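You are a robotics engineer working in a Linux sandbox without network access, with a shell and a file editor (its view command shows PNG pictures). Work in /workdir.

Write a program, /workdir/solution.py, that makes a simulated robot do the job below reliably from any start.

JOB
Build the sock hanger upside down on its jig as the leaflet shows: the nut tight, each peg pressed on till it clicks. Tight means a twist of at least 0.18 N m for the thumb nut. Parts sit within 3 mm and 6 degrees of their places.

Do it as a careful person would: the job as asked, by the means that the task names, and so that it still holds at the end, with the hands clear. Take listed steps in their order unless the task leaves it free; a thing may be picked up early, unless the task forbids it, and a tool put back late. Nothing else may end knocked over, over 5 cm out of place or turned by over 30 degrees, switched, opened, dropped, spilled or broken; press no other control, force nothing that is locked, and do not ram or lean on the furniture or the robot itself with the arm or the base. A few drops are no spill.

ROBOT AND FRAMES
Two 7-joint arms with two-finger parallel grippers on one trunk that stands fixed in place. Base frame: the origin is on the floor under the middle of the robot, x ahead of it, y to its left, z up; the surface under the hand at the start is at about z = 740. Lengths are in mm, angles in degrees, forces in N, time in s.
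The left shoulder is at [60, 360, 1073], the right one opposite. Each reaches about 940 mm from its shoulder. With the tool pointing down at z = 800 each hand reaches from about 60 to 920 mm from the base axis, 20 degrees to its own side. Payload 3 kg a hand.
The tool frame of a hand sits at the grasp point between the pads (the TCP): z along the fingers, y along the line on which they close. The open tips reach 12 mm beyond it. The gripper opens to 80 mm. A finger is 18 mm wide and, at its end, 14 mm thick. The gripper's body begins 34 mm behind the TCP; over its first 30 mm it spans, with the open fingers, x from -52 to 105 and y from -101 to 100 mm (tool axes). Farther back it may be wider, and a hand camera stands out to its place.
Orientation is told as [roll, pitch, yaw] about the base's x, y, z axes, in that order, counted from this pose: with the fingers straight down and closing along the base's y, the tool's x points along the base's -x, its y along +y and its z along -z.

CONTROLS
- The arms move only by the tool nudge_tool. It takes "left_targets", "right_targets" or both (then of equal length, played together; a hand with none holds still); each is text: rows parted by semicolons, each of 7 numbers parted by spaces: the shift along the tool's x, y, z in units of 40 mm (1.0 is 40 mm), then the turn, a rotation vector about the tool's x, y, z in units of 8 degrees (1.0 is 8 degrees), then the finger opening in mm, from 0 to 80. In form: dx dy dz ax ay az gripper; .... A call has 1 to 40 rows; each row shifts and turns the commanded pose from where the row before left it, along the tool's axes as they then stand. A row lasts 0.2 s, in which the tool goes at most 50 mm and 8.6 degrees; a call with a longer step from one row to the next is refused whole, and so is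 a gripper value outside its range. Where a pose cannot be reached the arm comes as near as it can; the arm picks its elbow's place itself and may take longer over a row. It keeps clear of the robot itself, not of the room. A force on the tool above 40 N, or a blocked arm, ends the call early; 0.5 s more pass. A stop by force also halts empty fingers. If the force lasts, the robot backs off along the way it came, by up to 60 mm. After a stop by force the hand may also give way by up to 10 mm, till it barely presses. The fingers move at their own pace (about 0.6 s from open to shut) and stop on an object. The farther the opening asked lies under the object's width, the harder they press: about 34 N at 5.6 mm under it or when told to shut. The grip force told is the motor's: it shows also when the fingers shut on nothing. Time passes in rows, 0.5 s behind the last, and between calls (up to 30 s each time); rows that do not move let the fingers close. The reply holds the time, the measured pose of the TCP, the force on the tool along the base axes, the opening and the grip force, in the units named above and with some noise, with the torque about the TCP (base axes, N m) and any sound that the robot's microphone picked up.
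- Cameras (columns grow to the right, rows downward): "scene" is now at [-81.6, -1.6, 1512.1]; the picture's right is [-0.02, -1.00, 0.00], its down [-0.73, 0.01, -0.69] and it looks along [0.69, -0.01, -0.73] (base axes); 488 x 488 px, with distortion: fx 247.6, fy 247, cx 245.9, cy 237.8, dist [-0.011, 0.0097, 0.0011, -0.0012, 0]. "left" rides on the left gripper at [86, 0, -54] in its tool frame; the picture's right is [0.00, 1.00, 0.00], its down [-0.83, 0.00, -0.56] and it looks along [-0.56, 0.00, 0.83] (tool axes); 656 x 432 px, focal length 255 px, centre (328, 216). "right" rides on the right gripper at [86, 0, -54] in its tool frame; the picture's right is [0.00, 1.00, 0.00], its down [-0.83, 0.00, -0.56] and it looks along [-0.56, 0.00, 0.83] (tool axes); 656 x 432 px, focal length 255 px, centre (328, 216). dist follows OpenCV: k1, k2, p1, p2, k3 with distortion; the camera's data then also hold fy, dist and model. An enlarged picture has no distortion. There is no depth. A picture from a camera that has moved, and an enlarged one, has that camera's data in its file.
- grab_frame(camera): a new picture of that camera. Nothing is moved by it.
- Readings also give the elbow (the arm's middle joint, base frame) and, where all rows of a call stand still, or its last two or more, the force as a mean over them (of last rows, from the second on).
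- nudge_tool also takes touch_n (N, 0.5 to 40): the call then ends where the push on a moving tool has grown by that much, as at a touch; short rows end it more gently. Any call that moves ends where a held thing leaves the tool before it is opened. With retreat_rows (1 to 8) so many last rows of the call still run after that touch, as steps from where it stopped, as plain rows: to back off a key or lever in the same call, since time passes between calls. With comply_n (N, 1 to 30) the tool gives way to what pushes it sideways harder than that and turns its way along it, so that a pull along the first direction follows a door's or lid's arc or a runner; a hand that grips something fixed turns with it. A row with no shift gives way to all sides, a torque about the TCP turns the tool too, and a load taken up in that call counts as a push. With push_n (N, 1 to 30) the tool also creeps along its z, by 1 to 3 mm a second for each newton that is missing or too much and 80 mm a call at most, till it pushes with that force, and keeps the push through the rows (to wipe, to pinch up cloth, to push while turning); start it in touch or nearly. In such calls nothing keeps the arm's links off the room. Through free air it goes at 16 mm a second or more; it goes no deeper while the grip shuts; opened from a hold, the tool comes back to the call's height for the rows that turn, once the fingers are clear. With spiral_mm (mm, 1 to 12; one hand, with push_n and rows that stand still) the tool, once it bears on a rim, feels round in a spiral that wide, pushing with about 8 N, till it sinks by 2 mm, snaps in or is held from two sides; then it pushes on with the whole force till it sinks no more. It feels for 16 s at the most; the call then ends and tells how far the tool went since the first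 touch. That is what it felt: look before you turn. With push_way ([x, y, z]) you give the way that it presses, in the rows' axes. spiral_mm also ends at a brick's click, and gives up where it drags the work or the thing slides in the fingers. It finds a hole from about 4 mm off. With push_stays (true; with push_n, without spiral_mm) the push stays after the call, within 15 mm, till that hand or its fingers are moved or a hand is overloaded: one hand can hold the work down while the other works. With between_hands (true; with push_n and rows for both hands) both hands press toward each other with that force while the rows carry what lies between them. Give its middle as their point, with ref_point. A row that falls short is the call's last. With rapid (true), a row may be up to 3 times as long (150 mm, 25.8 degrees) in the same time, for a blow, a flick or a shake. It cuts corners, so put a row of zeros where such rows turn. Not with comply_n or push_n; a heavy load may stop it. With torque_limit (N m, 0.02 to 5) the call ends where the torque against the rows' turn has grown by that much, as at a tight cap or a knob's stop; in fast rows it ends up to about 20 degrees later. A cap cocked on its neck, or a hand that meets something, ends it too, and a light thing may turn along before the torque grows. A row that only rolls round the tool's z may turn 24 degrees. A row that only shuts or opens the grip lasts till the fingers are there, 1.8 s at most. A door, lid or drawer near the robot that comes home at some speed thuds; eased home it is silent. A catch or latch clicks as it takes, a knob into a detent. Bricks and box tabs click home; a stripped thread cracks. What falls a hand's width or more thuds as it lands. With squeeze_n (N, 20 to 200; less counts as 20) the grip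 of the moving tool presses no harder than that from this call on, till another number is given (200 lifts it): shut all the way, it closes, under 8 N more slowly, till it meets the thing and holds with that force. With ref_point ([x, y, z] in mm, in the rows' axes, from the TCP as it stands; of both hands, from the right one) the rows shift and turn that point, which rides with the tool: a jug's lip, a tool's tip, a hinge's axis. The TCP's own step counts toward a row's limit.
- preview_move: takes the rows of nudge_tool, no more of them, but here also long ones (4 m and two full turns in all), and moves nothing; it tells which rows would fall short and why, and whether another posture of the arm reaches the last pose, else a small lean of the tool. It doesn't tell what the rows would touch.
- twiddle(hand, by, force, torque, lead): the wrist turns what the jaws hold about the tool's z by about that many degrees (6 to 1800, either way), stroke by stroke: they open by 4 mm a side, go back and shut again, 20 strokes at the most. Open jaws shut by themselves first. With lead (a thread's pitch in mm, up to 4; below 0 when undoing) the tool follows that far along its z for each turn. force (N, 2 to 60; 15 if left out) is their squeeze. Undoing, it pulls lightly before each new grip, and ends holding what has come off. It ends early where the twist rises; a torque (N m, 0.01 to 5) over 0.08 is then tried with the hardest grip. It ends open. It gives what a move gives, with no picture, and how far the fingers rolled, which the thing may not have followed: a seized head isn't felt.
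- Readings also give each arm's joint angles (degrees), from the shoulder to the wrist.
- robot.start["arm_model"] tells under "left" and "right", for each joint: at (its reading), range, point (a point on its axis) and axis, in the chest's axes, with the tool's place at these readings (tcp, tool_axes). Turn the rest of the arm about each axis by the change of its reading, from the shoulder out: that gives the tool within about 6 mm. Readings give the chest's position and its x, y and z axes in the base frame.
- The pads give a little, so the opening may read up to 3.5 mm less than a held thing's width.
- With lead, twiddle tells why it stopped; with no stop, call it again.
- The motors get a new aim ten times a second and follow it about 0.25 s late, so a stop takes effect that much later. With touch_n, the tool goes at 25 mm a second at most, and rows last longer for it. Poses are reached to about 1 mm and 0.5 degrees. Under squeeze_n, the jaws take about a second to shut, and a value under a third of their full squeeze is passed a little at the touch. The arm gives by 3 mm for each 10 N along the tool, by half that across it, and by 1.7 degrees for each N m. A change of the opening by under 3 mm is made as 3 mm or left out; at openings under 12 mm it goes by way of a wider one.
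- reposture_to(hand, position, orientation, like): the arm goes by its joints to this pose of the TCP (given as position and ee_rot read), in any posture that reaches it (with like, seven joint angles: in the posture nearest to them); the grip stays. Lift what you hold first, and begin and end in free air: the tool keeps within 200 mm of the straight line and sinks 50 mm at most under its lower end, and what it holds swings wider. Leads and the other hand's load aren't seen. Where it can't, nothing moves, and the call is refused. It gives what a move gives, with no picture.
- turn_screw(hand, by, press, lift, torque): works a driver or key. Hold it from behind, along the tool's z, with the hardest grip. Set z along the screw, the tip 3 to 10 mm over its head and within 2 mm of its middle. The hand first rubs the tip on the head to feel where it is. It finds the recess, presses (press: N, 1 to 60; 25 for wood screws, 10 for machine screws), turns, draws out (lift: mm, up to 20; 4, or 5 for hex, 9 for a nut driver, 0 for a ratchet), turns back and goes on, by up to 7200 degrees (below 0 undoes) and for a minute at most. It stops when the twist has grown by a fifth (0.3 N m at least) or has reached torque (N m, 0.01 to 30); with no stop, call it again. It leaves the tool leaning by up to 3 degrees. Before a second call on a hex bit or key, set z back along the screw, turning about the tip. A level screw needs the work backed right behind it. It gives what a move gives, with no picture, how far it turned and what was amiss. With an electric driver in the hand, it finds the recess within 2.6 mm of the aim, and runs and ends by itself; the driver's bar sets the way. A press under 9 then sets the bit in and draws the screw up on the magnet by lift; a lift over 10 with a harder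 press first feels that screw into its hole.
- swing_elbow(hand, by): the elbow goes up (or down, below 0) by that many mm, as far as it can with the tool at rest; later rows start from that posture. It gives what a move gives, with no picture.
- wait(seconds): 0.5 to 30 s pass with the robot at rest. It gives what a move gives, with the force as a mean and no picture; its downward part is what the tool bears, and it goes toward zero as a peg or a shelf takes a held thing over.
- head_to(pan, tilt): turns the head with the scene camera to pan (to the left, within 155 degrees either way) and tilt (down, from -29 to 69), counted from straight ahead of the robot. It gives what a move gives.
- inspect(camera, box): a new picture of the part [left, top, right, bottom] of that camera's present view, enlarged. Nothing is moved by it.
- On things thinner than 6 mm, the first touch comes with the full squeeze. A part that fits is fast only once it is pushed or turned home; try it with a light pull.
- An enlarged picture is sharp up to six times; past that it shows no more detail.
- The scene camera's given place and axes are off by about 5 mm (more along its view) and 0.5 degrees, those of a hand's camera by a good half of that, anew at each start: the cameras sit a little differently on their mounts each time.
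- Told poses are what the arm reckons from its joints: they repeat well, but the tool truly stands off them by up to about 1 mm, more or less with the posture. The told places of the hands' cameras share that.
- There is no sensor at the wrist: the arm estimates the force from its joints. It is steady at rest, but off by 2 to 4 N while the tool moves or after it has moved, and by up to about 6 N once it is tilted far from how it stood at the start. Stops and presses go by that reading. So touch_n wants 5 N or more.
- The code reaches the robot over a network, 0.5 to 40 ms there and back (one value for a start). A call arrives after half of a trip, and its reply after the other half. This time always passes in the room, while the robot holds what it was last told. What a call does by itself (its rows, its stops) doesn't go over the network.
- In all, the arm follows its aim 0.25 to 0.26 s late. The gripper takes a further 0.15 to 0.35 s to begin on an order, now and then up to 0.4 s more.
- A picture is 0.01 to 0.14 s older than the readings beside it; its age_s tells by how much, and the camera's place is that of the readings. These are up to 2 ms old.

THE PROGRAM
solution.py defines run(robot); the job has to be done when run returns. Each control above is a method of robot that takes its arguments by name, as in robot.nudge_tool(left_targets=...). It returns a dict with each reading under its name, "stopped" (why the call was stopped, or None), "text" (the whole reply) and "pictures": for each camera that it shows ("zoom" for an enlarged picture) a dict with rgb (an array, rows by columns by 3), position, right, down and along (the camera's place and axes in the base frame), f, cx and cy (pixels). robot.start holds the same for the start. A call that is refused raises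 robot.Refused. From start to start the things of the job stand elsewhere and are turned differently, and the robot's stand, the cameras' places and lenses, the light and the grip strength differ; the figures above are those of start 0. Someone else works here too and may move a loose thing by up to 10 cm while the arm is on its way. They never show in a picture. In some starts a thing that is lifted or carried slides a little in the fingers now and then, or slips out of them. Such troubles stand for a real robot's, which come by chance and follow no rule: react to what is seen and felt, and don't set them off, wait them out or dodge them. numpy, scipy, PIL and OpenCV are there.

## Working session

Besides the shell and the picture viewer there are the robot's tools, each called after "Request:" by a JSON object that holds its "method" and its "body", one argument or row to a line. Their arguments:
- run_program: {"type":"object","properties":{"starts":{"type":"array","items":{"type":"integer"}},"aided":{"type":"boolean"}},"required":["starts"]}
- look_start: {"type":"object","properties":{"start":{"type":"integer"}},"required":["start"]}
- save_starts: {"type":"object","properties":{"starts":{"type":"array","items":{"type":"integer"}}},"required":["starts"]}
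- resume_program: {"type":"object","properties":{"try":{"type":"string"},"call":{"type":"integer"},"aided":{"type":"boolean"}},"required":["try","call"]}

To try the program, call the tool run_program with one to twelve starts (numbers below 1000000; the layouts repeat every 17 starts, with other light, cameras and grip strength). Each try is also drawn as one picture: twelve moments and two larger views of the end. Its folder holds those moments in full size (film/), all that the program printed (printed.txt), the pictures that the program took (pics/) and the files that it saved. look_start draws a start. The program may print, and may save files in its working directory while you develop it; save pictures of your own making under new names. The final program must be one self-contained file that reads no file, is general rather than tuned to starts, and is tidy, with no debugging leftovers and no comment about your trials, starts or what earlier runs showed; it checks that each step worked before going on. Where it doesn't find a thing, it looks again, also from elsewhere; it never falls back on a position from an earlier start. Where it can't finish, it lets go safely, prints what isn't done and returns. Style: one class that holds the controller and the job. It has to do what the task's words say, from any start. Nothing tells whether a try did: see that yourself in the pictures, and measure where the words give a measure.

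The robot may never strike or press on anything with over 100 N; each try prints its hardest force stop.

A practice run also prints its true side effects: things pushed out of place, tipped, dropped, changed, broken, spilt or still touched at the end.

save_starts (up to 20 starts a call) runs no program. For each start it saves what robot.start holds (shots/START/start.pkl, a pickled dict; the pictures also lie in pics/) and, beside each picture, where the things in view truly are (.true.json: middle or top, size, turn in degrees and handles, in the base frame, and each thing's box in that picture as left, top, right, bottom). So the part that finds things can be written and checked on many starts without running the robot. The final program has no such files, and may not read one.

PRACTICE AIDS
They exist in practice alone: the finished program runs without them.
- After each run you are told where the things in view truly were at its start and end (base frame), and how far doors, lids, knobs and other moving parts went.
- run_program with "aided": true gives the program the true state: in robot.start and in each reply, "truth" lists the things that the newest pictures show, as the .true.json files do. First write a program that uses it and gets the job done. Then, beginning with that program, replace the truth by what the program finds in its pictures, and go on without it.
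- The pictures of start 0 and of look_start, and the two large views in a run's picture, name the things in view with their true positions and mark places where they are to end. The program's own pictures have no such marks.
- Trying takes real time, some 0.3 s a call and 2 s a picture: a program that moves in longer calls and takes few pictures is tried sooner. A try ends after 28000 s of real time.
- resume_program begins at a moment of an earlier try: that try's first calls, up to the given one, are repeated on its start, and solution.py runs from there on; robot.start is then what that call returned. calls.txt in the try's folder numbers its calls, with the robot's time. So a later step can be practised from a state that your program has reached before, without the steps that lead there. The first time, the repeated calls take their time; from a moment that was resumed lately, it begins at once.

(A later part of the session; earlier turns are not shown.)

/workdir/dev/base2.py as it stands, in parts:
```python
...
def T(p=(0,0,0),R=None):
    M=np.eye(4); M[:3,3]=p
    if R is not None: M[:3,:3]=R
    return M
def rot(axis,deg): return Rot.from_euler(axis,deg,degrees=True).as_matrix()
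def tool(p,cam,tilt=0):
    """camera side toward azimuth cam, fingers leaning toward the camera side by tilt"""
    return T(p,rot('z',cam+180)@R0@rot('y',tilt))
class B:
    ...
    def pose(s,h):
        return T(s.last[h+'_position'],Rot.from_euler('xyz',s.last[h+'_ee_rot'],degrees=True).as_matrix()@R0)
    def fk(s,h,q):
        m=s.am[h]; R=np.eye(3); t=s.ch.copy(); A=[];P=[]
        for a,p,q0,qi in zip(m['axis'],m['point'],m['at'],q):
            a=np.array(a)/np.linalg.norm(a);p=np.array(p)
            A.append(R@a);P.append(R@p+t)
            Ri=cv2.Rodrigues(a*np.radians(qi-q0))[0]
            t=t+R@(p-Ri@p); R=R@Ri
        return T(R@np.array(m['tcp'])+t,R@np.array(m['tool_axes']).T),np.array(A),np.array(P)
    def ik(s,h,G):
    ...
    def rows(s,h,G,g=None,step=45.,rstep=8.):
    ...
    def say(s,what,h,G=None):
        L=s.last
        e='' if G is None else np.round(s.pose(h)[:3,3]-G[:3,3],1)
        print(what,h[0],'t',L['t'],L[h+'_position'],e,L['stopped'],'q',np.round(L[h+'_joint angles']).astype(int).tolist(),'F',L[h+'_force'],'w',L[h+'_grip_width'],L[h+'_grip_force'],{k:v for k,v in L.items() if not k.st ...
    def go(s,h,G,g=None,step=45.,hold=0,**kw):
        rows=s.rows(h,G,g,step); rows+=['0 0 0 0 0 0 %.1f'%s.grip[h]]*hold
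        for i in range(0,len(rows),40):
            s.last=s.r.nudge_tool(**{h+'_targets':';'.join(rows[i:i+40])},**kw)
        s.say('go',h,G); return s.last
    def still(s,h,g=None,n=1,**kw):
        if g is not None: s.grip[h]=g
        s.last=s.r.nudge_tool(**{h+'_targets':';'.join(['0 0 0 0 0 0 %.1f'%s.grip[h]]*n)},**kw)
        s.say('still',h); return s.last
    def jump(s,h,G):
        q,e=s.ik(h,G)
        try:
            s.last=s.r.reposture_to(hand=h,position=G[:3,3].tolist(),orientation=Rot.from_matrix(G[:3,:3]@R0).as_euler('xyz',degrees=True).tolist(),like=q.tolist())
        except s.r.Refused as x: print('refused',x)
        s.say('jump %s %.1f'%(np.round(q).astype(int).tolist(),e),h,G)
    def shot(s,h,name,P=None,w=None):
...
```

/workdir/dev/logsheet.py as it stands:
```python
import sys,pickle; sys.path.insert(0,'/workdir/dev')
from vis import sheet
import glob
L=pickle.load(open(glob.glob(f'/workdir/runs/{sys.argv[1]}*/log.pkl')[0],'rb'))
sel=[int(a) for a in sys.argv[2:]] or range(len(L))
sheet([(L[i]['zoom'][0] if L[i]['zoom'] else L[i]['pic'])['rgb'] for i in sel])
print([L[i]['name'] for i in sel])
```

View /tmp/m.png

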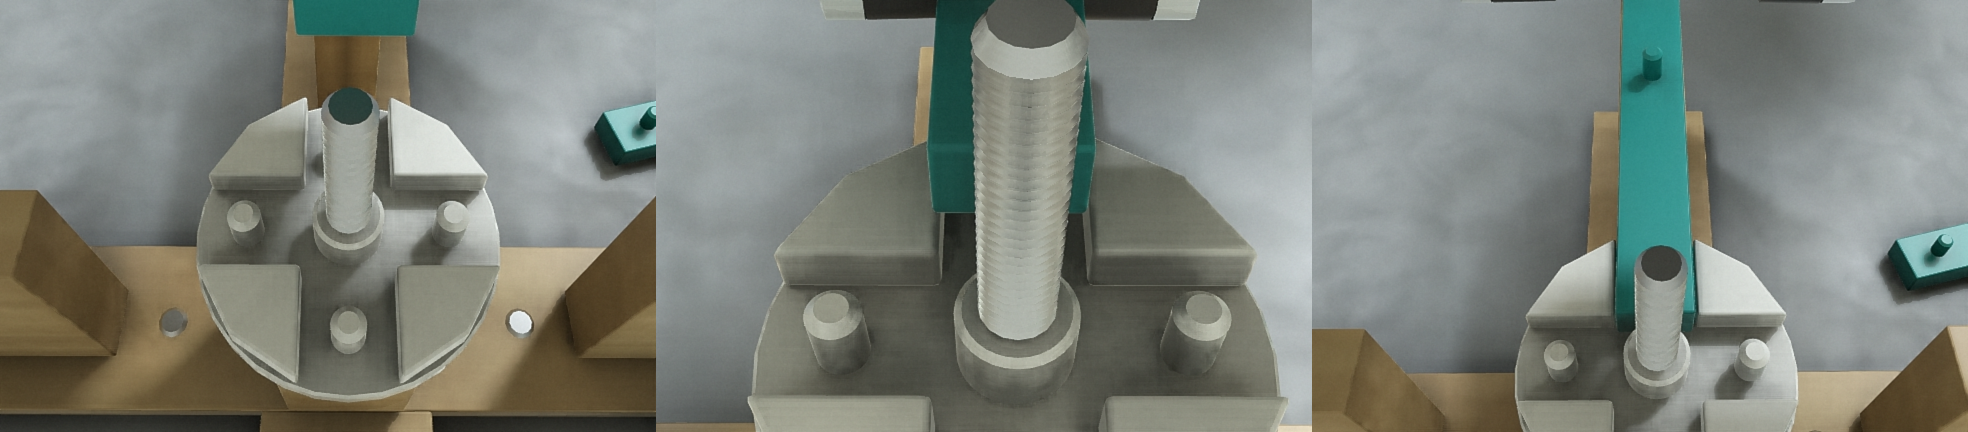

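```bash
cd /workdir; cat >> dev/base2.py <<'E'
def ap(M,P): return np.asarray(P,float)@M[:3,:3].T+M[:3,3]
def up(G,d): return T([0,0,d])@G
def low(t): t=np.radians(abs(t)); return 12*np.cos(t)+8.8*np.sin(t)
def pick(b,h,G,w,over=25,top=230):
    b.jump(h,up(G,top)); b.go(h,up(G,over+15),g=w); b.go(h,up(G,over),step=8)
    b.go(h,G,step=5,touch_n=8); b.still(h,0)
    b.go(h,up(G,20),step=5); b.go(h,up(G,top))
def put(b,h,G,w,over=12,top=150,look=None,hov=50):
    b.jump(h,up(G,top)); b.go(h,up(G,hov),hold=1)
    if look is not None: b.shot(h,'hover',look,260)
    b.go(h,up(G,over),step=8)
    b.go(h,up(G,-3),step=2,touch_n=6)
    b.still(h,w); b.go(h,up(G,hov))
    if look is not None: b.shot(h,'after',look,260)
    b.go(h,up(G,top))
HUB=T([775.2,-20.4,815.5])
E
sed -i "s/and k not in('t','text'/and not k.startswith('stopped') and k not in('t','text'/; s/e,L\['stopped'\],'q',np.round(L\[h+'_joint angles'\]).astype(int).tolist(),/e,(L['stopped'] or '')[:70],/" dev/base2.py
cat dev/base2.py > solution.py; cat >> solution.py <<'E'
def run(robot):
    b=B(robot); h='left'
    for (x,y,a),cam,t,slot in [((606.9,252.5,-80.2),180,0,180),((746,263,-90),0,27,0),((699,127,-76),0,28,-90),((803,126,-82),180,0,90)]:
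        print('ARM',slot)
        A=T([x,y,740],rot('z',a)); g=tool([-22,0,low(t)+1],cam,t)
        pick(b,h,A@g,30)
        P=HUB@T(R=rot('z',slot))@T([69,0,0])
        put(b,h,P@g,30,look=ap(P,[-50,0,20]))
    print('DISC')
    g=tool([0,0,3.8+low(20)],0,20)
    pick(b,h,T([881,286,740],rot('z',-5))@g,34,top=200)
    put(b,h,HUB@T([0,0,10],rot('z',-28))@g,34,over=39,hov=60,look=[775,-20,850])
    print('NUT')
    g=tool([0,0,1+low(35)],0,35)
    pick(b,h,T([894.8,129.4,740],rot('z',-15))@g,44,top=220)
    b.jump(h,up(T([660,90,740],rot('z',-15))@g,230))
    put(b,h,T([660,90,740],rot('z',-15))@g,44,top=230,look=[660,90,750])
    b.jump(h,tool([550,400,1050],180))
    h='right'
    g=tool([0,0,13],180)
    pick(b,h,T([660,90,740],rot('z',45))@g,44)
    G=T([775.2,-20.5,861],rot('z',25))@g
    b.jump(h,up(G,110)); b.go(h,up(G,20),hold=1); b.shot(h,'nut',[775,-20,860],200)
E
```

```text
(no output)
```

Request:
{"method": "run_program", "body": {
  "starts": [0],
  "aided": true
}}

```text
start 0: the program ran to its end; ended at 182 s after 123 calls; force stops 0; side effects: hanger nut is still touched; picture: runs/009_start0/film.png
truly, at the start (base frame, mm): hanger arm middle [607.0, 252.0, 749.0], turned -80.0 degrees; hanger arm middle [699.0, 127.0, 749.0], turned -76.0 degrees; hanger arm middle [746.0, 263.0, 749.0], turned -90.0 degrees; hanger arm middle [803.0, 126.0, 749.0], turned -82.0 degrees; clamp disc middle [881.0, 286.0, 746.0], turned -101.0 degrees; yellow hanger peg middle [765.0, -262.0, 779.0], turned -117.0 degrees; blue hanger peg middle [777.0, -335.0, 779.0], turned -117.0 degrees; yellow hanger peg middle [724.0, -342.0, 779.0], turned -117.0 degrees; blue hanger peg middle [805.0, -282.0, 779.0], turned -117.0 degrees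; yellow hanger peg middle [750.0, -389.0, 779.0], turned -117.0 degrees; blue hanger peg middle [752.0, -288.0, 779.0], turned -117.0 degrees; yellow hanger peg middle [791.0, -308.0, 779.0], turned -117.0 degrees; blue hanger peg middle [711.0, -369.0, 779.0], turned -117.0 degrees; thumb nut middle [895.0, 129.0, 746.0], turned -77.0 degrees; red hanger peg middle [738.0, -315.0, 779.0], turned -117.0 degrees; hanger hub middle [775.0, -20.0, 806.0], turned -90.0 degrees
truly, at the end (base frame, mm): hanger arm middle [706.0, -21.0, 825.0], turned 180.0 degrees; hanger arm middle [776.0, -91.0, 825.0], turned -90.0 degrees; hanger arm middle [795.0, 43.0, 757.0], turned 40.0 degrees; hanger arm middle [776.0, 47.0, 825.0], turned 90.0 degrees; clamp disc middle [937.0, 315.0, 746.0], turned -100.0 degrees; thumb nut middle [775.0, -22.0, 887.0], turned -97.0 degrees; hanger hub middle [775.0, -22.0, 806.0], turned -90.0 degrees; leaflet middle [1092.0, 56.0, 873.0], turned -88.0 degrees; peg board middle [758.0, -325.0, 749.0], turned -117.0 degrees
0 0.1 {}
go l t 138.1 [775.2, -20.7, 902.7] [ 0.  -0.3 -0.9]  F [0.8, -1.2, -0.2] w 34.0 0.0 {}
go l t 139.3 [775.1, -19.0, 994.0] [-0.1  1.4  0.4]  F [0.9, -1.9, 3.7] w 34.0 0.0 {}
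NUT
jump [15, 51, 1, 67, -2, 27, -179] 0.0 l t 140.5 [894.4, 128.7, 976.3] [-0.4 -0.7  0.4]  F [-0.1, -1.2, 3.3] w 34.0 0.0 {}
go l t 142.2 [895.3, 130.9, 795.4] [ 0.5  1.5 -0.5]  F [1.4, -0.6, 2.9] w 44.1 0.0 {}
go l t 143.1 [894.5, 129.6, 781.1] [-0.3  0.2  0.2]  F [-0.1, -0.5, 2.6] w 44.1 0.3 {}
go l t 144.8 [894.8, 129.8, 755.5] [ 0.   0.4 -0.4]  F [1.3, 0.4, 4.3] w 44.1 0.1 {}
still l t 146.0 [894.8, 129.9, 755.5]   F [1.8, 0.4, 4.6] w 28.9 34.5 {}
go l t 147.5 [895.1, 128.6, 776.9] [ 0.3 -0.8  1. ]  F [1.0, 0.8, 0.5] w 28.9 34.1 {}
go l t 149.1 [894.6, 130.0, 975.1] [-0.2  0.6 -0.8]  F [-0.6, -0.8, 0.0] w 28.9 34.3 {}
jump [28, 16, -7, 125, -26, 6, -147] 0.0 l t 151.4 [659.6, 90.1, 986.0] [-0.4  0.1  0.1]  F [2.3, -1.5, 3.3] w 28.9 33.2 {}
jump [28, 16, -7, 125, -26, 6, -147] 0.0 l t 152.2 [660.0, 90.2, 985.9] [0.  0.2 0. ]  F [1.6, -0.5, 3.5] w 28.9 34.3 {}
go l t 153.9 [660.0, 90.0, 805.8] [ 0.   0.  -0.1]  F [1.3, -1.3, 3.6] w 28.9 34.0 {}
go l t 155.6 [660.4, 90.5, 768.2] [0.4 0.5 0.3]  F [2.0, -0.5, 2.0] w 28.9 34.2 {}
go l t 157.7 [659.5, 90.0, 755.7] [-0.5  0.   2.8]  F [0.0, 0.0, 5.3] w 28.9 34.0 {}
still l t 159.1 [659.4, 90.2, 755.6]   F [1.4, -0.4, 0.8] w 43.9 0.1 {}
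go l t 160.0 [659.8, 90.0, 803.3] [-0.2  0.  -2.6]  F [1.6, -1.0, 3.6] w 43.9 0.0 {}
go l t 161.6 [659.7, 90.4, 986.2] [-0.3  0.4  0.3]  F [0.4, -0.4, 2.6] w 43.9 0.0 {}
jump [-4, -8, -1, 131, 0, 57, -5] 0.0 l t 165.7 [550.2, 400.0, 1050.0] [0.2 0.  0. ]  F [0.2, -1.9, 1.2] w 43.9 0.1 {}
jump [36, 42, 1, 69, -1, 69, -8] 0.0 r t 168.2 [659.7, 90.1, 983.0] [-0.3  0.1  0. ]  F [-1.5, 0.3, 2.2] w 80.0 0.1 {}
go r t 169.8 [660.6, 89.8, 793.0] [ 0.6 -0.2  0. ]  F [-0.9, -0.6, 1.3] w 44.1 0.0 {}
go r t 170.8 [659.9, 90.8, 777.9] [-0.1  0.8 -0.1]  F [0.1, -0.1, 1.6] w 44.1 0.1 {}
go r t 172.3 [660.0, 89.6, 753.5] [ 0.  -0.4  0.5]  F [0.3, -0.3, 2.4] w 44.1 0.1 {}
still r t 173.9 [660.0, 89.6, 753.2]   F [0.2, -0.4, 2.2] w 29.1 33.8 {}
go r t 175.5 [660.2, 89.6, 773.0] [ 0.2 -0.4  0. ]  F [-0.6, -0.9, 0.9] w 29.1 34.2 {}
go r t 177.1 [660.1, 90.9, 982.6] [ 0.1  0.9 -0.4]  F [-0.3, 0.0, 1.7] w 29.1 33.9 {}
jump [23, 58, 5, 41, -4, 81, 2] 0.0 r t 179.4 [775.3, -19.6, 984.3] [0.1 0.9 0.3]  F [-0.5, -0.2, 2.0] w 29.1 34.0 {}
go r t 181.5 [775.1, -21.8, 893.5] [-0.1 -1.3 -0.5]  F [-1.0, 1.4, 1.6] w 29.1 33.9 {}
```

```bash
cd /workdir; sed -n '15,92p' runs/009_start0/printed.txt | cut -c1-170 | sed 's/ {}//' | grep -v "^go.*[89][0-9][0-9]\.[0-9]\] .*w \(30\|29\)" ; python3 dev/logsheet.py 009 2 3 4 5 7 9
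```

```text
ARM 0
jump [-17, 31, 21, 92, 19, 60, 81] 0.0 l t 28.5 [746.1, 285.3, 986.1] [0.1 0.3 0.4]  F [1.5, -0.9, 0.8] w 30.0 0.0
go l t 30.1 [746.3, 284.3, 795.8] [ 0.3 -0.7  0.1]  F [-1.2, -1.4, 3.2] w 30.0 0.1
go l t 31.0 [744.2, 284.6, 780.3] [-1.8 -0.4 -0.4]  F [-1.7, -2.0, 1.6] w 30.0 0.0
go l t 32.5 [746.8, 286.4, 756.0] [0.8 1.4 0.3]  F [0.9, -2.0, 4.0] w 30.0 0.0
still l t 33.7 [746.8, 286.4, 756.0]   F [1.0, -1.8, 4.0] w 15.0 34.0
go l t 35.0 [746.9, 284.9, 775.6] [ 0.9 -0.1 -0.1]  F [1.4, -2.2, 1.5] w 15.0 33.9
go l t 36.5 [744.9, 284.4, 984.4] [-1.1 -0.6 -1.3]  F [0.3, -1.0, 0.7] w 15.0 33.8
refused it found no way there; nothing moved
jump [34, 53, -10, 59, -7, 45, -146] 0.0 l t 36.5 [744.9, 284.4, 984.4] [-77.3 304.8   3.2]  F [0.3, -1.0, 0.7] w 15.0 33.8
go l t 39.9 [789.7, 107.6, 926.2] [-32.5 128.   45. ]  F [0.1, -2.0, 2.2] w 15.0 34.0 {'left hand out of reach, approached as far as the arm can': 'row 8 (row 8: joint 7 
go l t 41.4 [789.5, 106.0, 925.1] [-32.7 126.4  81.9]  F [1.6, 1.1, 0.7] w 15.0 34.7 {'left hand out of reach, approached as far as the arm can': 'row 1 (row 1: joint 7 a
go l t 59.5 [774.1, 36.7, 925.9] [-48.1  57.1  97.7]  F [1.2, 1.5, 2.0] w 15.0 34.1
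still l t 60.4 [774.0, 36.5, 925.8]   F [1.5, 1.3, 3.0] w 30.0 0.1
ARM -90
jump [-13, 23, 30, 109, 21, 39, 103] 0.0 l t 65.2 [694.1, 149.1, 986.0] [0.4 0.8 0.3]  F [-1.3, -0.7, 0.7] w 30.0 0.1
go l t 66.7 [693.2, 148.2, 795.5] [-0.5 -0.1 -0.2]  F [-1.9, -0.2, 2.6] w 30.0 0.1
go l t 67.8 [694.1, 148.2, 779.7] [ 0.4 -0.1 -1. ]  F [-0.3, -1.1, 0.6] w 30.0 0.1
go l t 69.4 [693.3, 148.1, 757.1] [-0.4 -0.2  1.4]  F [0.4, 0.0, 2.7] w 30.0 0.0
still l t 70.5 [693.4, 148.1, 756.8]   F [0.1, -0.1, 2.6] w 15.0 34.2
go l t 71.9 [693.2, 148.3, 775.4] [-0.5 -0.  -0.3]  F [0.6, -0.4, 2.5] w 15.0 33.9
go l t 73.4 [693.8, 149.7, 986.1] [0.1 1.4 0.4]  F [-0.6, -2.5, 2.2] w 15.0 33.7
jump [19, 58, 14, 49, 15, 62, 110] 0.0 l t 75.8 [775.3, -67.6, 981.2] [ 0.1 -0.2 -0. ]  F [-0.4, 0.2, 4.9] w 15.0 34.3
go l t 77.2 [775.0, -67.5, 880.5] [-0.2 -0.1 -0.7]  F [1.0, -1.8, 1.6] w 15.0 33.6
go l t 78.8 [775.1, -67.4, 843.6] [-0.1  0.   0.4]  F [1.0, -1.4, 2.6] w 15.0 33.8
go l t 80.4 [775.8, -67.9, 841.0] [ 0.6 -0.5 12.8] stopped in row 6 (left hand): the force on the tool changed by as much F [0.9, -1.8, 1.9] w 15.0 34.2
still l t 81.8 [775.8, -67.9, 841.0]   F [0.9, -1.9, 2.2] w 30.0 0.0
ARM 90
jump [16, 48, 0, 59, 0, 73, -66] 0.0 l t 90.1 [800.1, 147.6, 983.4] [ 0.2 -0.2  0.4]  F [0.4, -2.6, 2.5] w 30.0 0.1
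go l t 91.8 [800.1, 148.5, 792.5] [ 0.2  0.7 -0.5]  F [-1.3, -2.0, 2.3] w 30.0 0.1
go l t 92.8 [799.8, 147.7, 777.5] [-0.1 -0.1 -0.5]  F [0.9, -1.1, 3.5] w 30.0 0.1
go l t 94.3 [800.2, 147.5, 753.4] [ 0.3 -0.3  0.4]  F [-0.3, -1.3, 2.7] w 30.0 0.0
still l t 95.4 [800.3, 147.4, 753.6]   F [-0.5, -0.6, 4.1] w 15.2 34.1
go l t 96.8 [799.5, 148.6, 773.1] [-0.4  0.8  0.1]  F [0.1, -2.9, 0.1] w 15.0 33.6
go l t 98.3 [799.8, 147.6, 983.5] [-0.1 -0.2  0.5]  F [1.4, -1.6, 1.5] w 15.0 34.2
jump [28, 56, -6, 45, 5, 79, 113] 0.0 l t 103.2 [775.1, 27.0, 978.3] [-0.1  0.4 -0.2]  F [-1.2, -2.4, 2.2] w 15.0 34.2
go l t 104.6 [775.3, 26.3, 878.6] [ 0.1 -0.3  0.1]  F [1.0, -1.4, 1.1] w 15.0 33.5
go l t 106.2 [775.2, 26.2, 840.7] [ 0.  -0.4  0.2]  F [0.7, -3.0, 1.7] w 15.0 34.4
go l t 107.9 [775.5, 26.2, 833.9] [ 0.3 -0.4  8.4] stopped in row 6 (left hand): the force on the tool changed by as much F [1.2, -0.8, 3.9] w 15.0 34.0
still l t 109.1 [775.5, 26.3, 833.8]   F [1.0, -0.4, 2.6] w 30.0 0.1
DISC
jump [7, 48, -2, 68, 2, 43, -181] 0.0 l t 120.3 [880.9, 286.6, 958.0] [-0.1  0.6 -0.1]  F [-0.3, -2.2, 1.0] w 30.0 0.0
go l t 121.8 [880.7, 285.7, 797.9] [-0.3 -0.3 -0.2]  F [1.0, -2.1, 2.8] w 34.0 0.0
go l t 122.7 [880.8, 285.9, 783.4] [-0.2 -0.1  0.3]  F [1.8, -2.6, 1.6] w 34.0 0.1
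go l t 124.5 [881.2, 285.8, 758.1] [ 0.2 -0.2  0. ]  F [1.1, -1.6, 2.4] w 34.0 0.1
still l t 125.6 [881.2, 286.3, 758.1]   F [2.4, -1.8, 3.3] w 0.0 25.9
go l t 126.9 [881.3, 284.8, 777.9] [ 0.3 -1.2 -0.2]  F [-0.7, -2.4, 2.7] w 0.0 25.8
go l t 128.5 [880.1, 287.8, 958.1] [-0.9  1.8  0. ]  F [2.2, -1.9, 1.8] w 0.0 25.4
jump [28, 43, 0, 73, 0, 44, -180] 0.0 l t 130.6 [776.2, -19.0, 993.9] [1.  1.4 0.3]  F [0.5, -1.8, 1.8] w 0.0 26.5
go l t 132.7 [774.8, -21.6, 903.4] [-0.4 -1.2 -0.2]  F [0.6, -0.8, 3.7] w 0.0 25.5
go l t 133.9 [774.5, -20.6, 882.3] [-0.7 -0.2 -0.3]  F [-0.9, -1.5, 3.5] w 0.0 25.7
go l t 136.0 [774.5, -20.8, 873.8] [-0.7 -0.4 33.2] stopped in row 8 (left hand): the force on the tool changed by as much F [-0.4, -0.7, 3.6] w 0.0 25.8
still l t 137.3 [774.5, -20.8, 873.7]   F [-0.2, -1.2, 2.3] w 34.0 0.1
go l t 138.1 [775.2, -20.7, 902.7] [ 0.  -0.3 -0.9]  F [0.8, -1.2, -0.2] w 34.0 0.0
go l t 139.3 [775.1, -19.0, 994.0] [-0.1  1.4  0.4]  F [0.9, -1.9, 3.7] w 34.0 0.0
NUT
jump [15, 51, 1, 67, -2, 27, -179] 0.0 l t 140.5 [894.4, 128.7, 976.3] [-0.4 -0.7  0.4]  F [-0.1, -1.2, 3.3] w 34.0 0.0
go l t 142.2 [895.3, 130.9, 795.4] [ 0.5  1.5 -0.5]  F [1.4, -0.6, 2.9] w 44.1 0.0
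go l t 143.1 [894.5, 129.6, 781.1] [-0.3  0.2  0.2]  F [-0.1, -0.5, 2.6] w 44.1 0.3
go l t 144.8 [894.8, 129.8, 755.5] [ 0.   0.4 -0.4]  F [1.3, 0.4, 4.3] w 44.1 0.1
still l t 146.0 [894.8, 129.9, 755.5]   F [1.8, 0.4, 4.6] w 28.9 34.5
go l t 147.5 [895.1, 128.6, 776.9] [ 0.3 -0.8  1. ]  F [1.0, 0.8, 0.5] w 28.9 34.1
go l t 149.1 [894.6, 130.0, 975.1] [-0.2  0.6 -0.8]  F [-0.6, -0.8, 0.0] w 28.9 34.3
jump [28, 16, -7, 125, -26, 6, -147] 0.0 l t 151.4 [659.6, 90.1, 986.0] [-0.4  0.1  0.1]  F [2.3, -1.5, 3.3] w 28.9 33.2
jump [28, 16, -7, 125, -26, 6, -147] 0.0 l t 152.2 [660.0, 90.2, 985.9] [0.  0.2 0. ]  F [1.6, -0.5, 3.5] w 28.9 34.3
go l t 153.9 [660.0, 90.0, 805.8] [ 0.   0.  -0.1]  F [1.3, -1.3, 3.6] w 28.9 34.0
go l t 155.6 [660.4, 90.5, 768.2] [0.4 0.5 0.3]  F [2.0, -0.5, 2.0] w 28.9 34.2
go l t 157.7 [659.5, 90.0, 755.7] [-0.5  0.   2.8]  F [0.0, 0.0, 5.3] w 28.9 34.0
still l t 159.1 [659.4, 90.2, 755.6]   F [1.4, -0.4, 0.8] w 43.9 0.1
go l t 160.0 [659.8, 90.0, 803.3] [-0.2  0.  -2.6]  F [1.6, -1.0, 3.6] w 43.9 0.0
go l t 161.6 [659.7, 90.4, 986.2] [-0.3  0.4  0.3]  F [0.4, -0.4, 2.6] w 43.9 0.0
['hover', 'after', 'hover', 'after', 'after', 'after']
```

View /tmp/m.png

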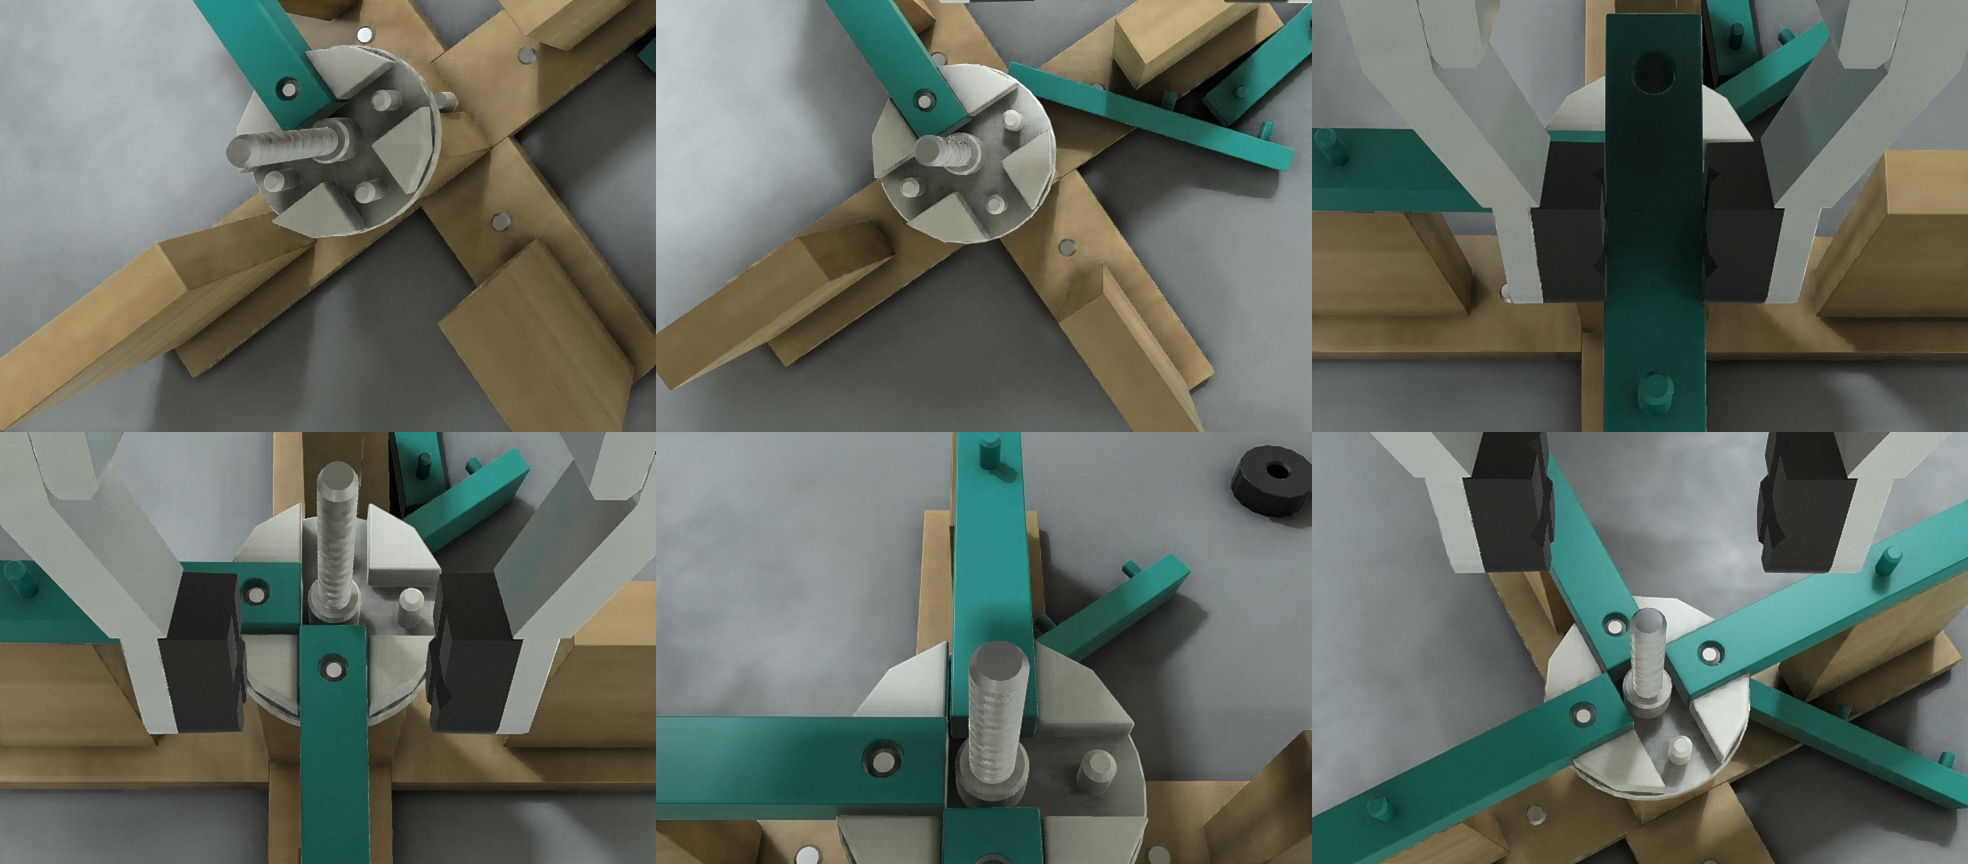

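```bash
cd /workdir; cat >> dev/base2.py <<'E'
def follow(b,h,poses,**kw):
    A=b.pose(h); rows=[]
    for G in poses:
        D=np.linalg.inv(A)@G; rv=Rot.from_matrix(D[:3,:3]).as_rotvec(degrees=True)
        n=max(1,int(np.ceil(max(np.linalg.norm(D[:3,3])/45,np.linalg.norm(rv)/8.2))))
        for i in range(n):
            Rc=Rot.from_rotvec(rv*i/n,degrees=True).as_matrix()
            rows.append(' '.join('%.5f'%v for v in [*(Rc.T@D[:3,3]/n/40),*(rv/n/8),b.grip[h]]))
        A=G
    for i in range(0,len(rows),40): b.last=b.r.nudge_tool(**{h+'_targets':';'.join(rows[i:i+40])},**kw)
def jump(b,h,G):
    q1,e=b.ik(h,G); q0=np.array(b.last[h+'_joint angles']); z=min(G[2,3],b.pose(h)[2,3])
    n=int(np.abs(q1-q0).max()/7)+2; P=[b.fk(h,q0+(q1-q0)*k/n)[0] for k in range(1,n)]; sag=max(z-p[2,3] for p in P)
    for p in P: p[2,3]=max(p[2,3],z)
    follow(b,h,P+[G])
    b.say('transit %s %s e%.1f sag %.0f'%(np.round(q1).astype(int).tolist(),np.round(b.last[h+'_joint angles']).astype(int).tolist(),e,sag),h,G)
B.jump=jump
def truth(b,h,name,near):
    th=[t for t in b.r.grab_frame(camera=h)['truth'] if t['name'].endswith(name)]
    t=min(th,key=lambda t:np.linalg.norm(np.array(t['centre'][:2])-near)); print('truth',t['name'],t['centre'],t['yaw'],t['tilt']); return t['centre'][:2]
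E
cat dev/base2.py > solution.py; cat >> solution.py <<'E'
def run(robot):
    b=B(robot); h='left'
    for (x,y,a),cam,t,slot in [((606.9,252.5,-80.2),180,0,180),((746,263,-90),0,27,0),((699,127,-76),0,28,-90),((803,126,-82),180,0,90)]:
        print('ARM',slot)
        A=T([x,y,740],rot('z',a)); g=tool([-22,0,low(t)+1],cam,t)
        pick(b,h,A@g,30)
        P=HUB@T(R=rot('z',slot))@T([69,0,0])
        put(b,h,P@g,30)
        truth(b,h,'hub',[775,-20])
    print('DISC')
    g=tool([0,0,3.8+low(38)],0,38)
    b.jump(h,up(T([881,286,740],rot('z',-5))@g,200)); truth(b,h,'disc',[881,286])
    b.go(h,up(T([881,286,740],rot('z',-5))@g,60)); xy=truth(b,h,'disc',[881,286])
    pick(b,h,T([*xy,740],rot('z',-5))@g,34,top=200)
    put(b,h,HUB@T([0,0,10],rot('z',-28))@g,34,over=39,hov=60,look=[775,-20,850])
    print('NUT')
    g=tool([0,0,1+low(35)],0,35)
    pick(b,h,T([894.8,129.4,740],rot('z',-15))@g,44,top=220)
    put(b,h,T([660,90,740],rot('z',-15))@g,44,top=230)
    b.jump(h,tool([550,400,1050],180))
    h='right'
    g=tool([0,0,13],180)
    pick(b,h,T([660,90,740],rot('z',45))@g,44)
    G=T([775.2,-20.5,861],rot('z',25))@g
    b.jump(h,up(G,110)); b.go(h,up(G,20),hold=1); b.shot(h,'nut',[775,-20,860],200)
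E
```

```text
(no output)
```

Request:
{"method": "run_program", "body": {
  "starts": [0],
  "aided": true
}}

```text
start 0: the program ran to its end; ended at 198 s after 110 calls; force stops 0; side effects: hanger nut is still touched; picture: runs/010_start0/film.png
truly, at the start (base frame, mm): hanger arm middle [607.0, 252.0, 749.0], turned -80.0 degrees; hanger arm middle [699.0, 127.0, 749.0], turned -76.0 degrees; hanger arm middle [746.0, 263.0, 749.0], turned -90.0 degrees; hanger arm middle [803.0, 126.0, 749.0], turned -82.0 degrees; clamp disc middle [881.0, 286.0, 746.0], turned -101.0 degrees; yellow hanger peg middle [765.0, -262.0, 779.0], turned -117.0 degrees; blue hanger peg middle [777.0, -335.0, 779.0], turned -117.0 degrees; yellow hanger peg middle [724.0, -342.0, 779.0], turned -117.0 degrees; blue hanger peg middle [805.0, -282.0, 779.0], turned -117.0 degrees; yellow hanger peg middle [750.0, -389.0, 779.0], turned -117.0 degrees; blue hanger peg middle [752.0, -288.0, 779.0], turned -117.0 degrees; yellow hanger peg middle [791.0, -308.0, 779.0], turned -117.0 degrees; blue hanger peg middle [711.0, -369.0, 779.0], turned -117.0 degrees; thumb nut middle [895.0, 129.0, 746.0], turned -77.0 degrees; red hanger peg middle [738.0, -315.0, 779.0], turned -117.0 degrees; hanger hub middle [775.0, -20.0, 806.0], turned -90.0 degrees
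truly, at the end (base frame, mm): hanger arm middle [707.0, -21.0, 825.0], turned -178.0 degrees; hanger arm middle [698.0, 128.0, 749.0], turned -76.0 degrees; hanger arm middle [845.0, -21.0, 825.0], turned -1.0 degrees; hanger arm middle [775.0, 49.0, 825.0], turned 90.0 degrees; clamp disc middle [774.0, -20.0, 832.0], turned -123.0 degrees; yellow hanger peg middle [765.0, -262.0, 779.0], turned -117.0 degrees; blue hanger peg middle [777.0, -335.0, 779.0], turned -117.0 degrees; yellow hanger peg middle [724.0, -342.0, 779.0], turned -117.0 degrees; blue hanger peg middle [805.0, -282.0, 779.0], turned -117.0 degrees; yellow hanger peg middle [750.0, -389.0, 779.0], turned -117.0 degrees; blue hanger peg middle [752.0, -288.0, 779.0], turned -117.0 degrees; yellow hanger peg middle [791.0, -308.0, 779.0], turned -117.0 degrees; thumb nut middle [775.0, -21.0, 886.0], turned -98.0 degrees; red hanger peg middle [738.0, -315.0, 779.0], turned -117.0 degrees; hanger hub middle [775.0, -20.0, 806.0], turned -90.0 degrees; leaflet middle [1092.0, 56.0, 873.0], turned -88.0 degrees
0.4, 3.1] w 34.0 0.0 {}
NUT
transit [15, 51, 1, 67, -2, 27, -179] [-3, 56, 30, 65, -38, 32, -161] e0.0 sag 7 l t 154.7 [894.8, 128.9, 976.7] [ 0.  -0.5  0.8]  F [-1.6, -1.4, 3.6] w 34.0 0.1 {}
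go l t 156.4 [896.0, 130.2, 796.0] [1.2 0.8 0.1]  F [-1.5, -1.0, 2.4] w 44.1 0.1 {}
go l t 157.3 [894.3, 129.4, 780.3] [-0.5  0.  -0.6]  F [1.8, -0.1, 2.6] w 44.1 0.0 {}
go l t 158.8 [895.4, 129.8, 756.9] [0.6 0.4 1. ]  F [0.6, -1.2, 2.8] w 44.1 0.0 {}
still l t 160.5 [895.3, 129.5, 756.5]   F [-0.5, -0.9, 3.9] w 28.9 33.9 {}
go l t 161.8 [894.6, 129.0, 775.7] [-0.2 -0.4 -0.2]  F [0.5, -0.5, 2.3] w 28.9 34.4 {}
go l t 163.4 [894.2, 130.1, 976.3] [-0.6  0.7  0.4]  F [1.8, -2.1, 2.1] w 28.9 33.8 {}
transit [28, 16, -7, 125, -26, 6, -147] [-2, 18, 23, 122, -50, 11, -130] e0.0 sag 9 l t 165.9 [659.4, 90.0, 985.4] [-0.6  0.  -0.5]  F [0.3, -1.7, 4.4] w 28.9 34.1 {}
go l t 167.5 [661.7, 90.8, 805.7] [ 1.7  0.8 -0.2]  F [1.6, -1.5, 2.8] w 28.9 33.7 {}
go l t 169.0 [659.6, 89.6, 768.5] [-0.4 -0.4  0.6]  F [1.6, -2.3, 4.3] w 28.9 34.0 {}
go l t 171.4 [659.7, 89.5, 756.8] [-0.3 -0.5  3.9] stopped in row 8 (left hand): the force on the tool changed by as much F [0.7, -0.7, 1.6] w 28.9 34.0 {}
still l t 172.3 [659.6, 89.5, 756.7]   F [0.9, -0.7, 1.5] w 43.9 0.0 {}
go l t 173.3 [660.3, 90.6, 806.3] [0.3 0.6 0.4]  F [0.5, -1.2, 2.0] w 43.9 0.0 {}
go l t 174.7 [659.2, 90.6, 985.3] [-0.8  0.6 -0.6]  F [-0.1, -1.5, 1.6] w 43.9 0.0 {}
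transit [-4, -8, -1, 131, 0, 57, -5] [-8, -8, 3, 132, 1, 56, -5] e0.0 sag -3 l t 183.2 [549.7, 399.3, 1048.5] [-0.3 -0.7 -1.5]  F [0.8, -2.2, 2.3] w 43.9 0.1 {}
transit [36, 42, 1, 69, -1, 69, -8] [27, 44, 16, 68, -12, 70, -3] e0.0 sag -19 r t 186.2 [660.6, 89.7, 982.2] [ 0.6 -0.3 -0.8]  F [1.1, 0.2, 1.3] w 80.0 0.1 {}
go r t 187.7 [659.5, 90.9, 794.5] [-0.5  0.9  1.5]  F [-0.6, -0.6, 0.6] w 44.1 0.1 {}
go r t 188.9 [659.7, 90.6, 777.0] [-0.3  0.6 -1. ]  F [-1.6, -1.1, 4.5] w 44.1 0.0 {}
go r t 190.4 [660.3, 89.7, 753.4] [ 0.3 -0.3  0.4]  F [-0.3, -2.1, 3.7] w 44.1 0.0 {}
still r t 192.1 [660.4, 89.7, 753.5]   F [-0.3, -1.9, 3.7] w 29.1 33.6 {}
go r t 193.4 [660.5, 89.9, 773.0] [ 0.5 -0.1  0. ]  F [-0.5, -0.7, 2.9] w 29.1 33.9 {}
go r t 194.9 [659.6, 91.3, 983.0] [-0.4  1.3  0. ]  F [1.3, -1.1, 1.4] w 29.1 33.8 {}
transit [23, 58, 5, 41, -4, 81, 2] [21, 57, 9, 43, -8, 80, 3] e0.0 sag -0 r t 196.5 [774.5, -20.9, 984.5] [-0.7 -0.4  0.5]  F [0.1, 2.0, 2.7] w 29.1 34.0 {}
go r t 197.8 [775.8, -21.3, 893.6] [ 0.6 -0.8 -0.4]  F [-0.9, 0.0, 1.9] w 29.1 34.0 {}
```

```bash
cd /workdir; d=$(ls -d runs/*|tail -1); grep -e transit -e truth -e stopped -e "^[A-Z]" -e reach $d/printed.txt | cut -c1-190 | sed 's/ {}//; s/stopped in row.*as much/TOUCH/' | head -60; tail -1 $d/calls.txt; python3 dev/logsheet.py $(basename $d)
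```

```text
ARM 180
transit [14, 6, -5, 124, 1, 49, -72] [10, 6, -1, 124, 0, 50, -72] e0.0 sag -6 l t 3.6 [603.2, 274.3, 983.5] [0.  0.1 0.5]  F [0.8, -2.6, 3.0] w 80.0 0.1
transit [30, 48, 0, 60, 0, 72, -150] [20, 49, 17, 60, -14, 72, -144] e0.0 sag -4 l t 14.8 [728.5, -19.4, 980.4] [0.3 1.  1.9]  F [-1.1, -1.6, -0.6] w 15.0 34.3
go l t 19.5 [728.6, -20.8, 836.2] [ 0.4 -0.4 10.7] TOUCH F [1.6, -0.8, 2.2] w 15.0 33.5
truth hanger hub [775.0, -20.0, 806.0] -90.0 0
ARM 0
transit [-17, 31, 21, 92, 19, 60, 81] [14, 32, -17, 89, 40, 67, 71] e0.0 sag 0 l t 29.9 [748.7, 284.9, 986.4] [ 2.7 -0.1  0.7]  F [-0.2, -1.0, 3.7] w 30.0 0.0
transit [34, 53, -10, 59, -7, 45, -146] [23, 53, 9, 58, -27, 47, -138] e0.0 sag 10 l t 51.9 [823.9, -20.5, 981.8] [ 1.7 -0.1  0.6]  F [-0.3, -1.4, 2.1] w 15.0 34.1
go l t 56.3 [822.4, -21.0, 839.8] [ 0.2 -0.6 11.6] TOUCH F [1.8, 0.5, 1.4] w 15.0 34.1
truth hanger hub [775.0, -21.0, 806.0] -90.0 0
ARM -90
transit [-13, 23, 30, 109, 21, 39, 103] [26, 21, -13, 107, 43, 46, 89] e0.0 sag 1 l t 67.2 [695.0, 149.4, 985.8] [1.3 1.1 0.1]  F [1.1, -1.2, 1.5] w 30.0 0.2
go l t 75.3 [695.1, 149.4, 985.1] [ 1.4  1.1 -0.6] stopped in row 5 (left hand): the held thing left the tool; the comman F [-0.9, 1.2, 2.1] w 0.0 25.9 {'heard': 'thud'}
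transit [19, 58, 14, 49, 15, 62, 110] [29, 57, -7, 49, 34, 65, 104] e0.0 sag 2 l t 77.8 [774.9, -67.4, 981.2] [-0.3  0.  -0. ]  F [-0.2, -1.2, 3.2] w 0.0 26.1
go l t 82.8 [775.3, -67.1, 834.8] [0.1 0.3 6.6] TOUCH F [-0.2, 0.3, 2.1] w 0.0 26.3
truth hanger hub [775.0, -21.0, 806.0] -90.0 0
ARM 90
transit [16, 48, 0, 59, 0, 73, -66] [12, 48, 6, 59, -5, 73, -64] e0.0 sag 4 l t 92.4 [799.5, 147.8, 982.3] [-0.4  0.  -0.7]  F [-1.3, -0.3, 1.5] w 30.0 0.0
transit [28, 56, -6, 45, 5, 79, 113] [32, 58, -17, 44, 14, 80, 111] e0.0 sag 0 l t 108.5 [776.0, 26.1, 979.8] [ 0.8 -0.5  1.3]  F [0.4, -2.1, 1.7] w 15.0 34.4
truth hanger hub [775.0, -21.0, 806.0] -90.0 0
DISC
transit [3, 44, 2, 85, -4, 13, -177] [-15, 47, 24, 83, -41, 18, -154] e0.0 sag 6 l t 126.9 [881.6, 285.8, 959.6] [ 0.6 -0.2  0.9]  F [0.2, -2.6, 4.0] w 30.0 0.0
truth clamp disc [881.0, 286.0, 746.0] -101.0 0
truth clamp disc [881.0, 286.0, 746.0] -101.0 0
transit [3, 44, 2, 85, -4, 13, -177] [-14, 47, 23, 83, -39, 18, -155] e0.0 sag -19 l t 130.2 [881.5, 285.9, 957.0] [ 0.5 -0.1 -1.7]  F [2.2, -1.3, 2.5] w 30.0 0.1
transit [44, 40, -18, 88, 28, 17, -198] [2, 43, 31, 87, -43, 21, -153] e0.0 sag 14 l t 141.5 [775.8, -19.8, 994.8] [0.6 0.6 0.6]  F [1.6, 2.1, 2.1] w 17.9 34.0
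go l t 149.2 [775.5, -20.0, 845.3] [0.3 0.4 4.1] stopped in row 22 (left hand): the force on the tool changed by as muc F [1.4, 0.3, 2.3] w 18.1 33.6
NUT
transit [15, 51, 1, 67, -2, 27, -179] [-3, 56, 30, 65, -38, 32, -161] e0.0 sag 7 l t 154.7 [894.8, 128.9, 976.7] [ 0.  -0.5  0.8]  F [-1.6, -1.4, 3.6] w 34.0 0.1
transit [28, 16, -7, 125, -26, 6, -147] [-2, 18, 23, 122, -50, 11, -130] e0.0 sag 9 l t 165.9 [659.4, 90.0, 985.4] [-0.6  0.  -0.5]  F [0.3, -1.7, 4.4] w 28.9 34.1
go l t 171.4 [659.7, 89.5, 756.8] [-0.3 -0.5  3.9] TOUCH F [0.7, -0.7, 1.6] w 28.9 34.0
transit [-4, -8, -1, 131, 0, 57, -5] [-8, -8, 3, 132, 1, 56, -5] e0.0 sag -3 l t 183.2 [549.7, 399.3, 1048.5] [-0.3 -0.7 -1.5]  F [0.8, -2.2, 2.3] w 43.9 0.1
transit [36, 42, 1, 69, -1, 69, -8] [27, 44, 16, 68, -12, 70, -3] e0.0 sag -19 r t 186.2 [660.6, 89.7, 982.2] [ 0.6 -0.3 -0.8]  F [1.1, 0.2, 1.3] w 80.0 0.1
transit [23, 58, 5, 41, -4, 81, 2] [21, 57, 9, 43, -8, 80, 3] e0.0 sag -0 r t 196.5 [774.5, -20.9, 984.5] [-0.7 -0.4  0.5]  F [0.1, 2.0, 2.7] w 29.1 34.0
110 197.9 s inspect
['hover', 'after', 'nut']
```

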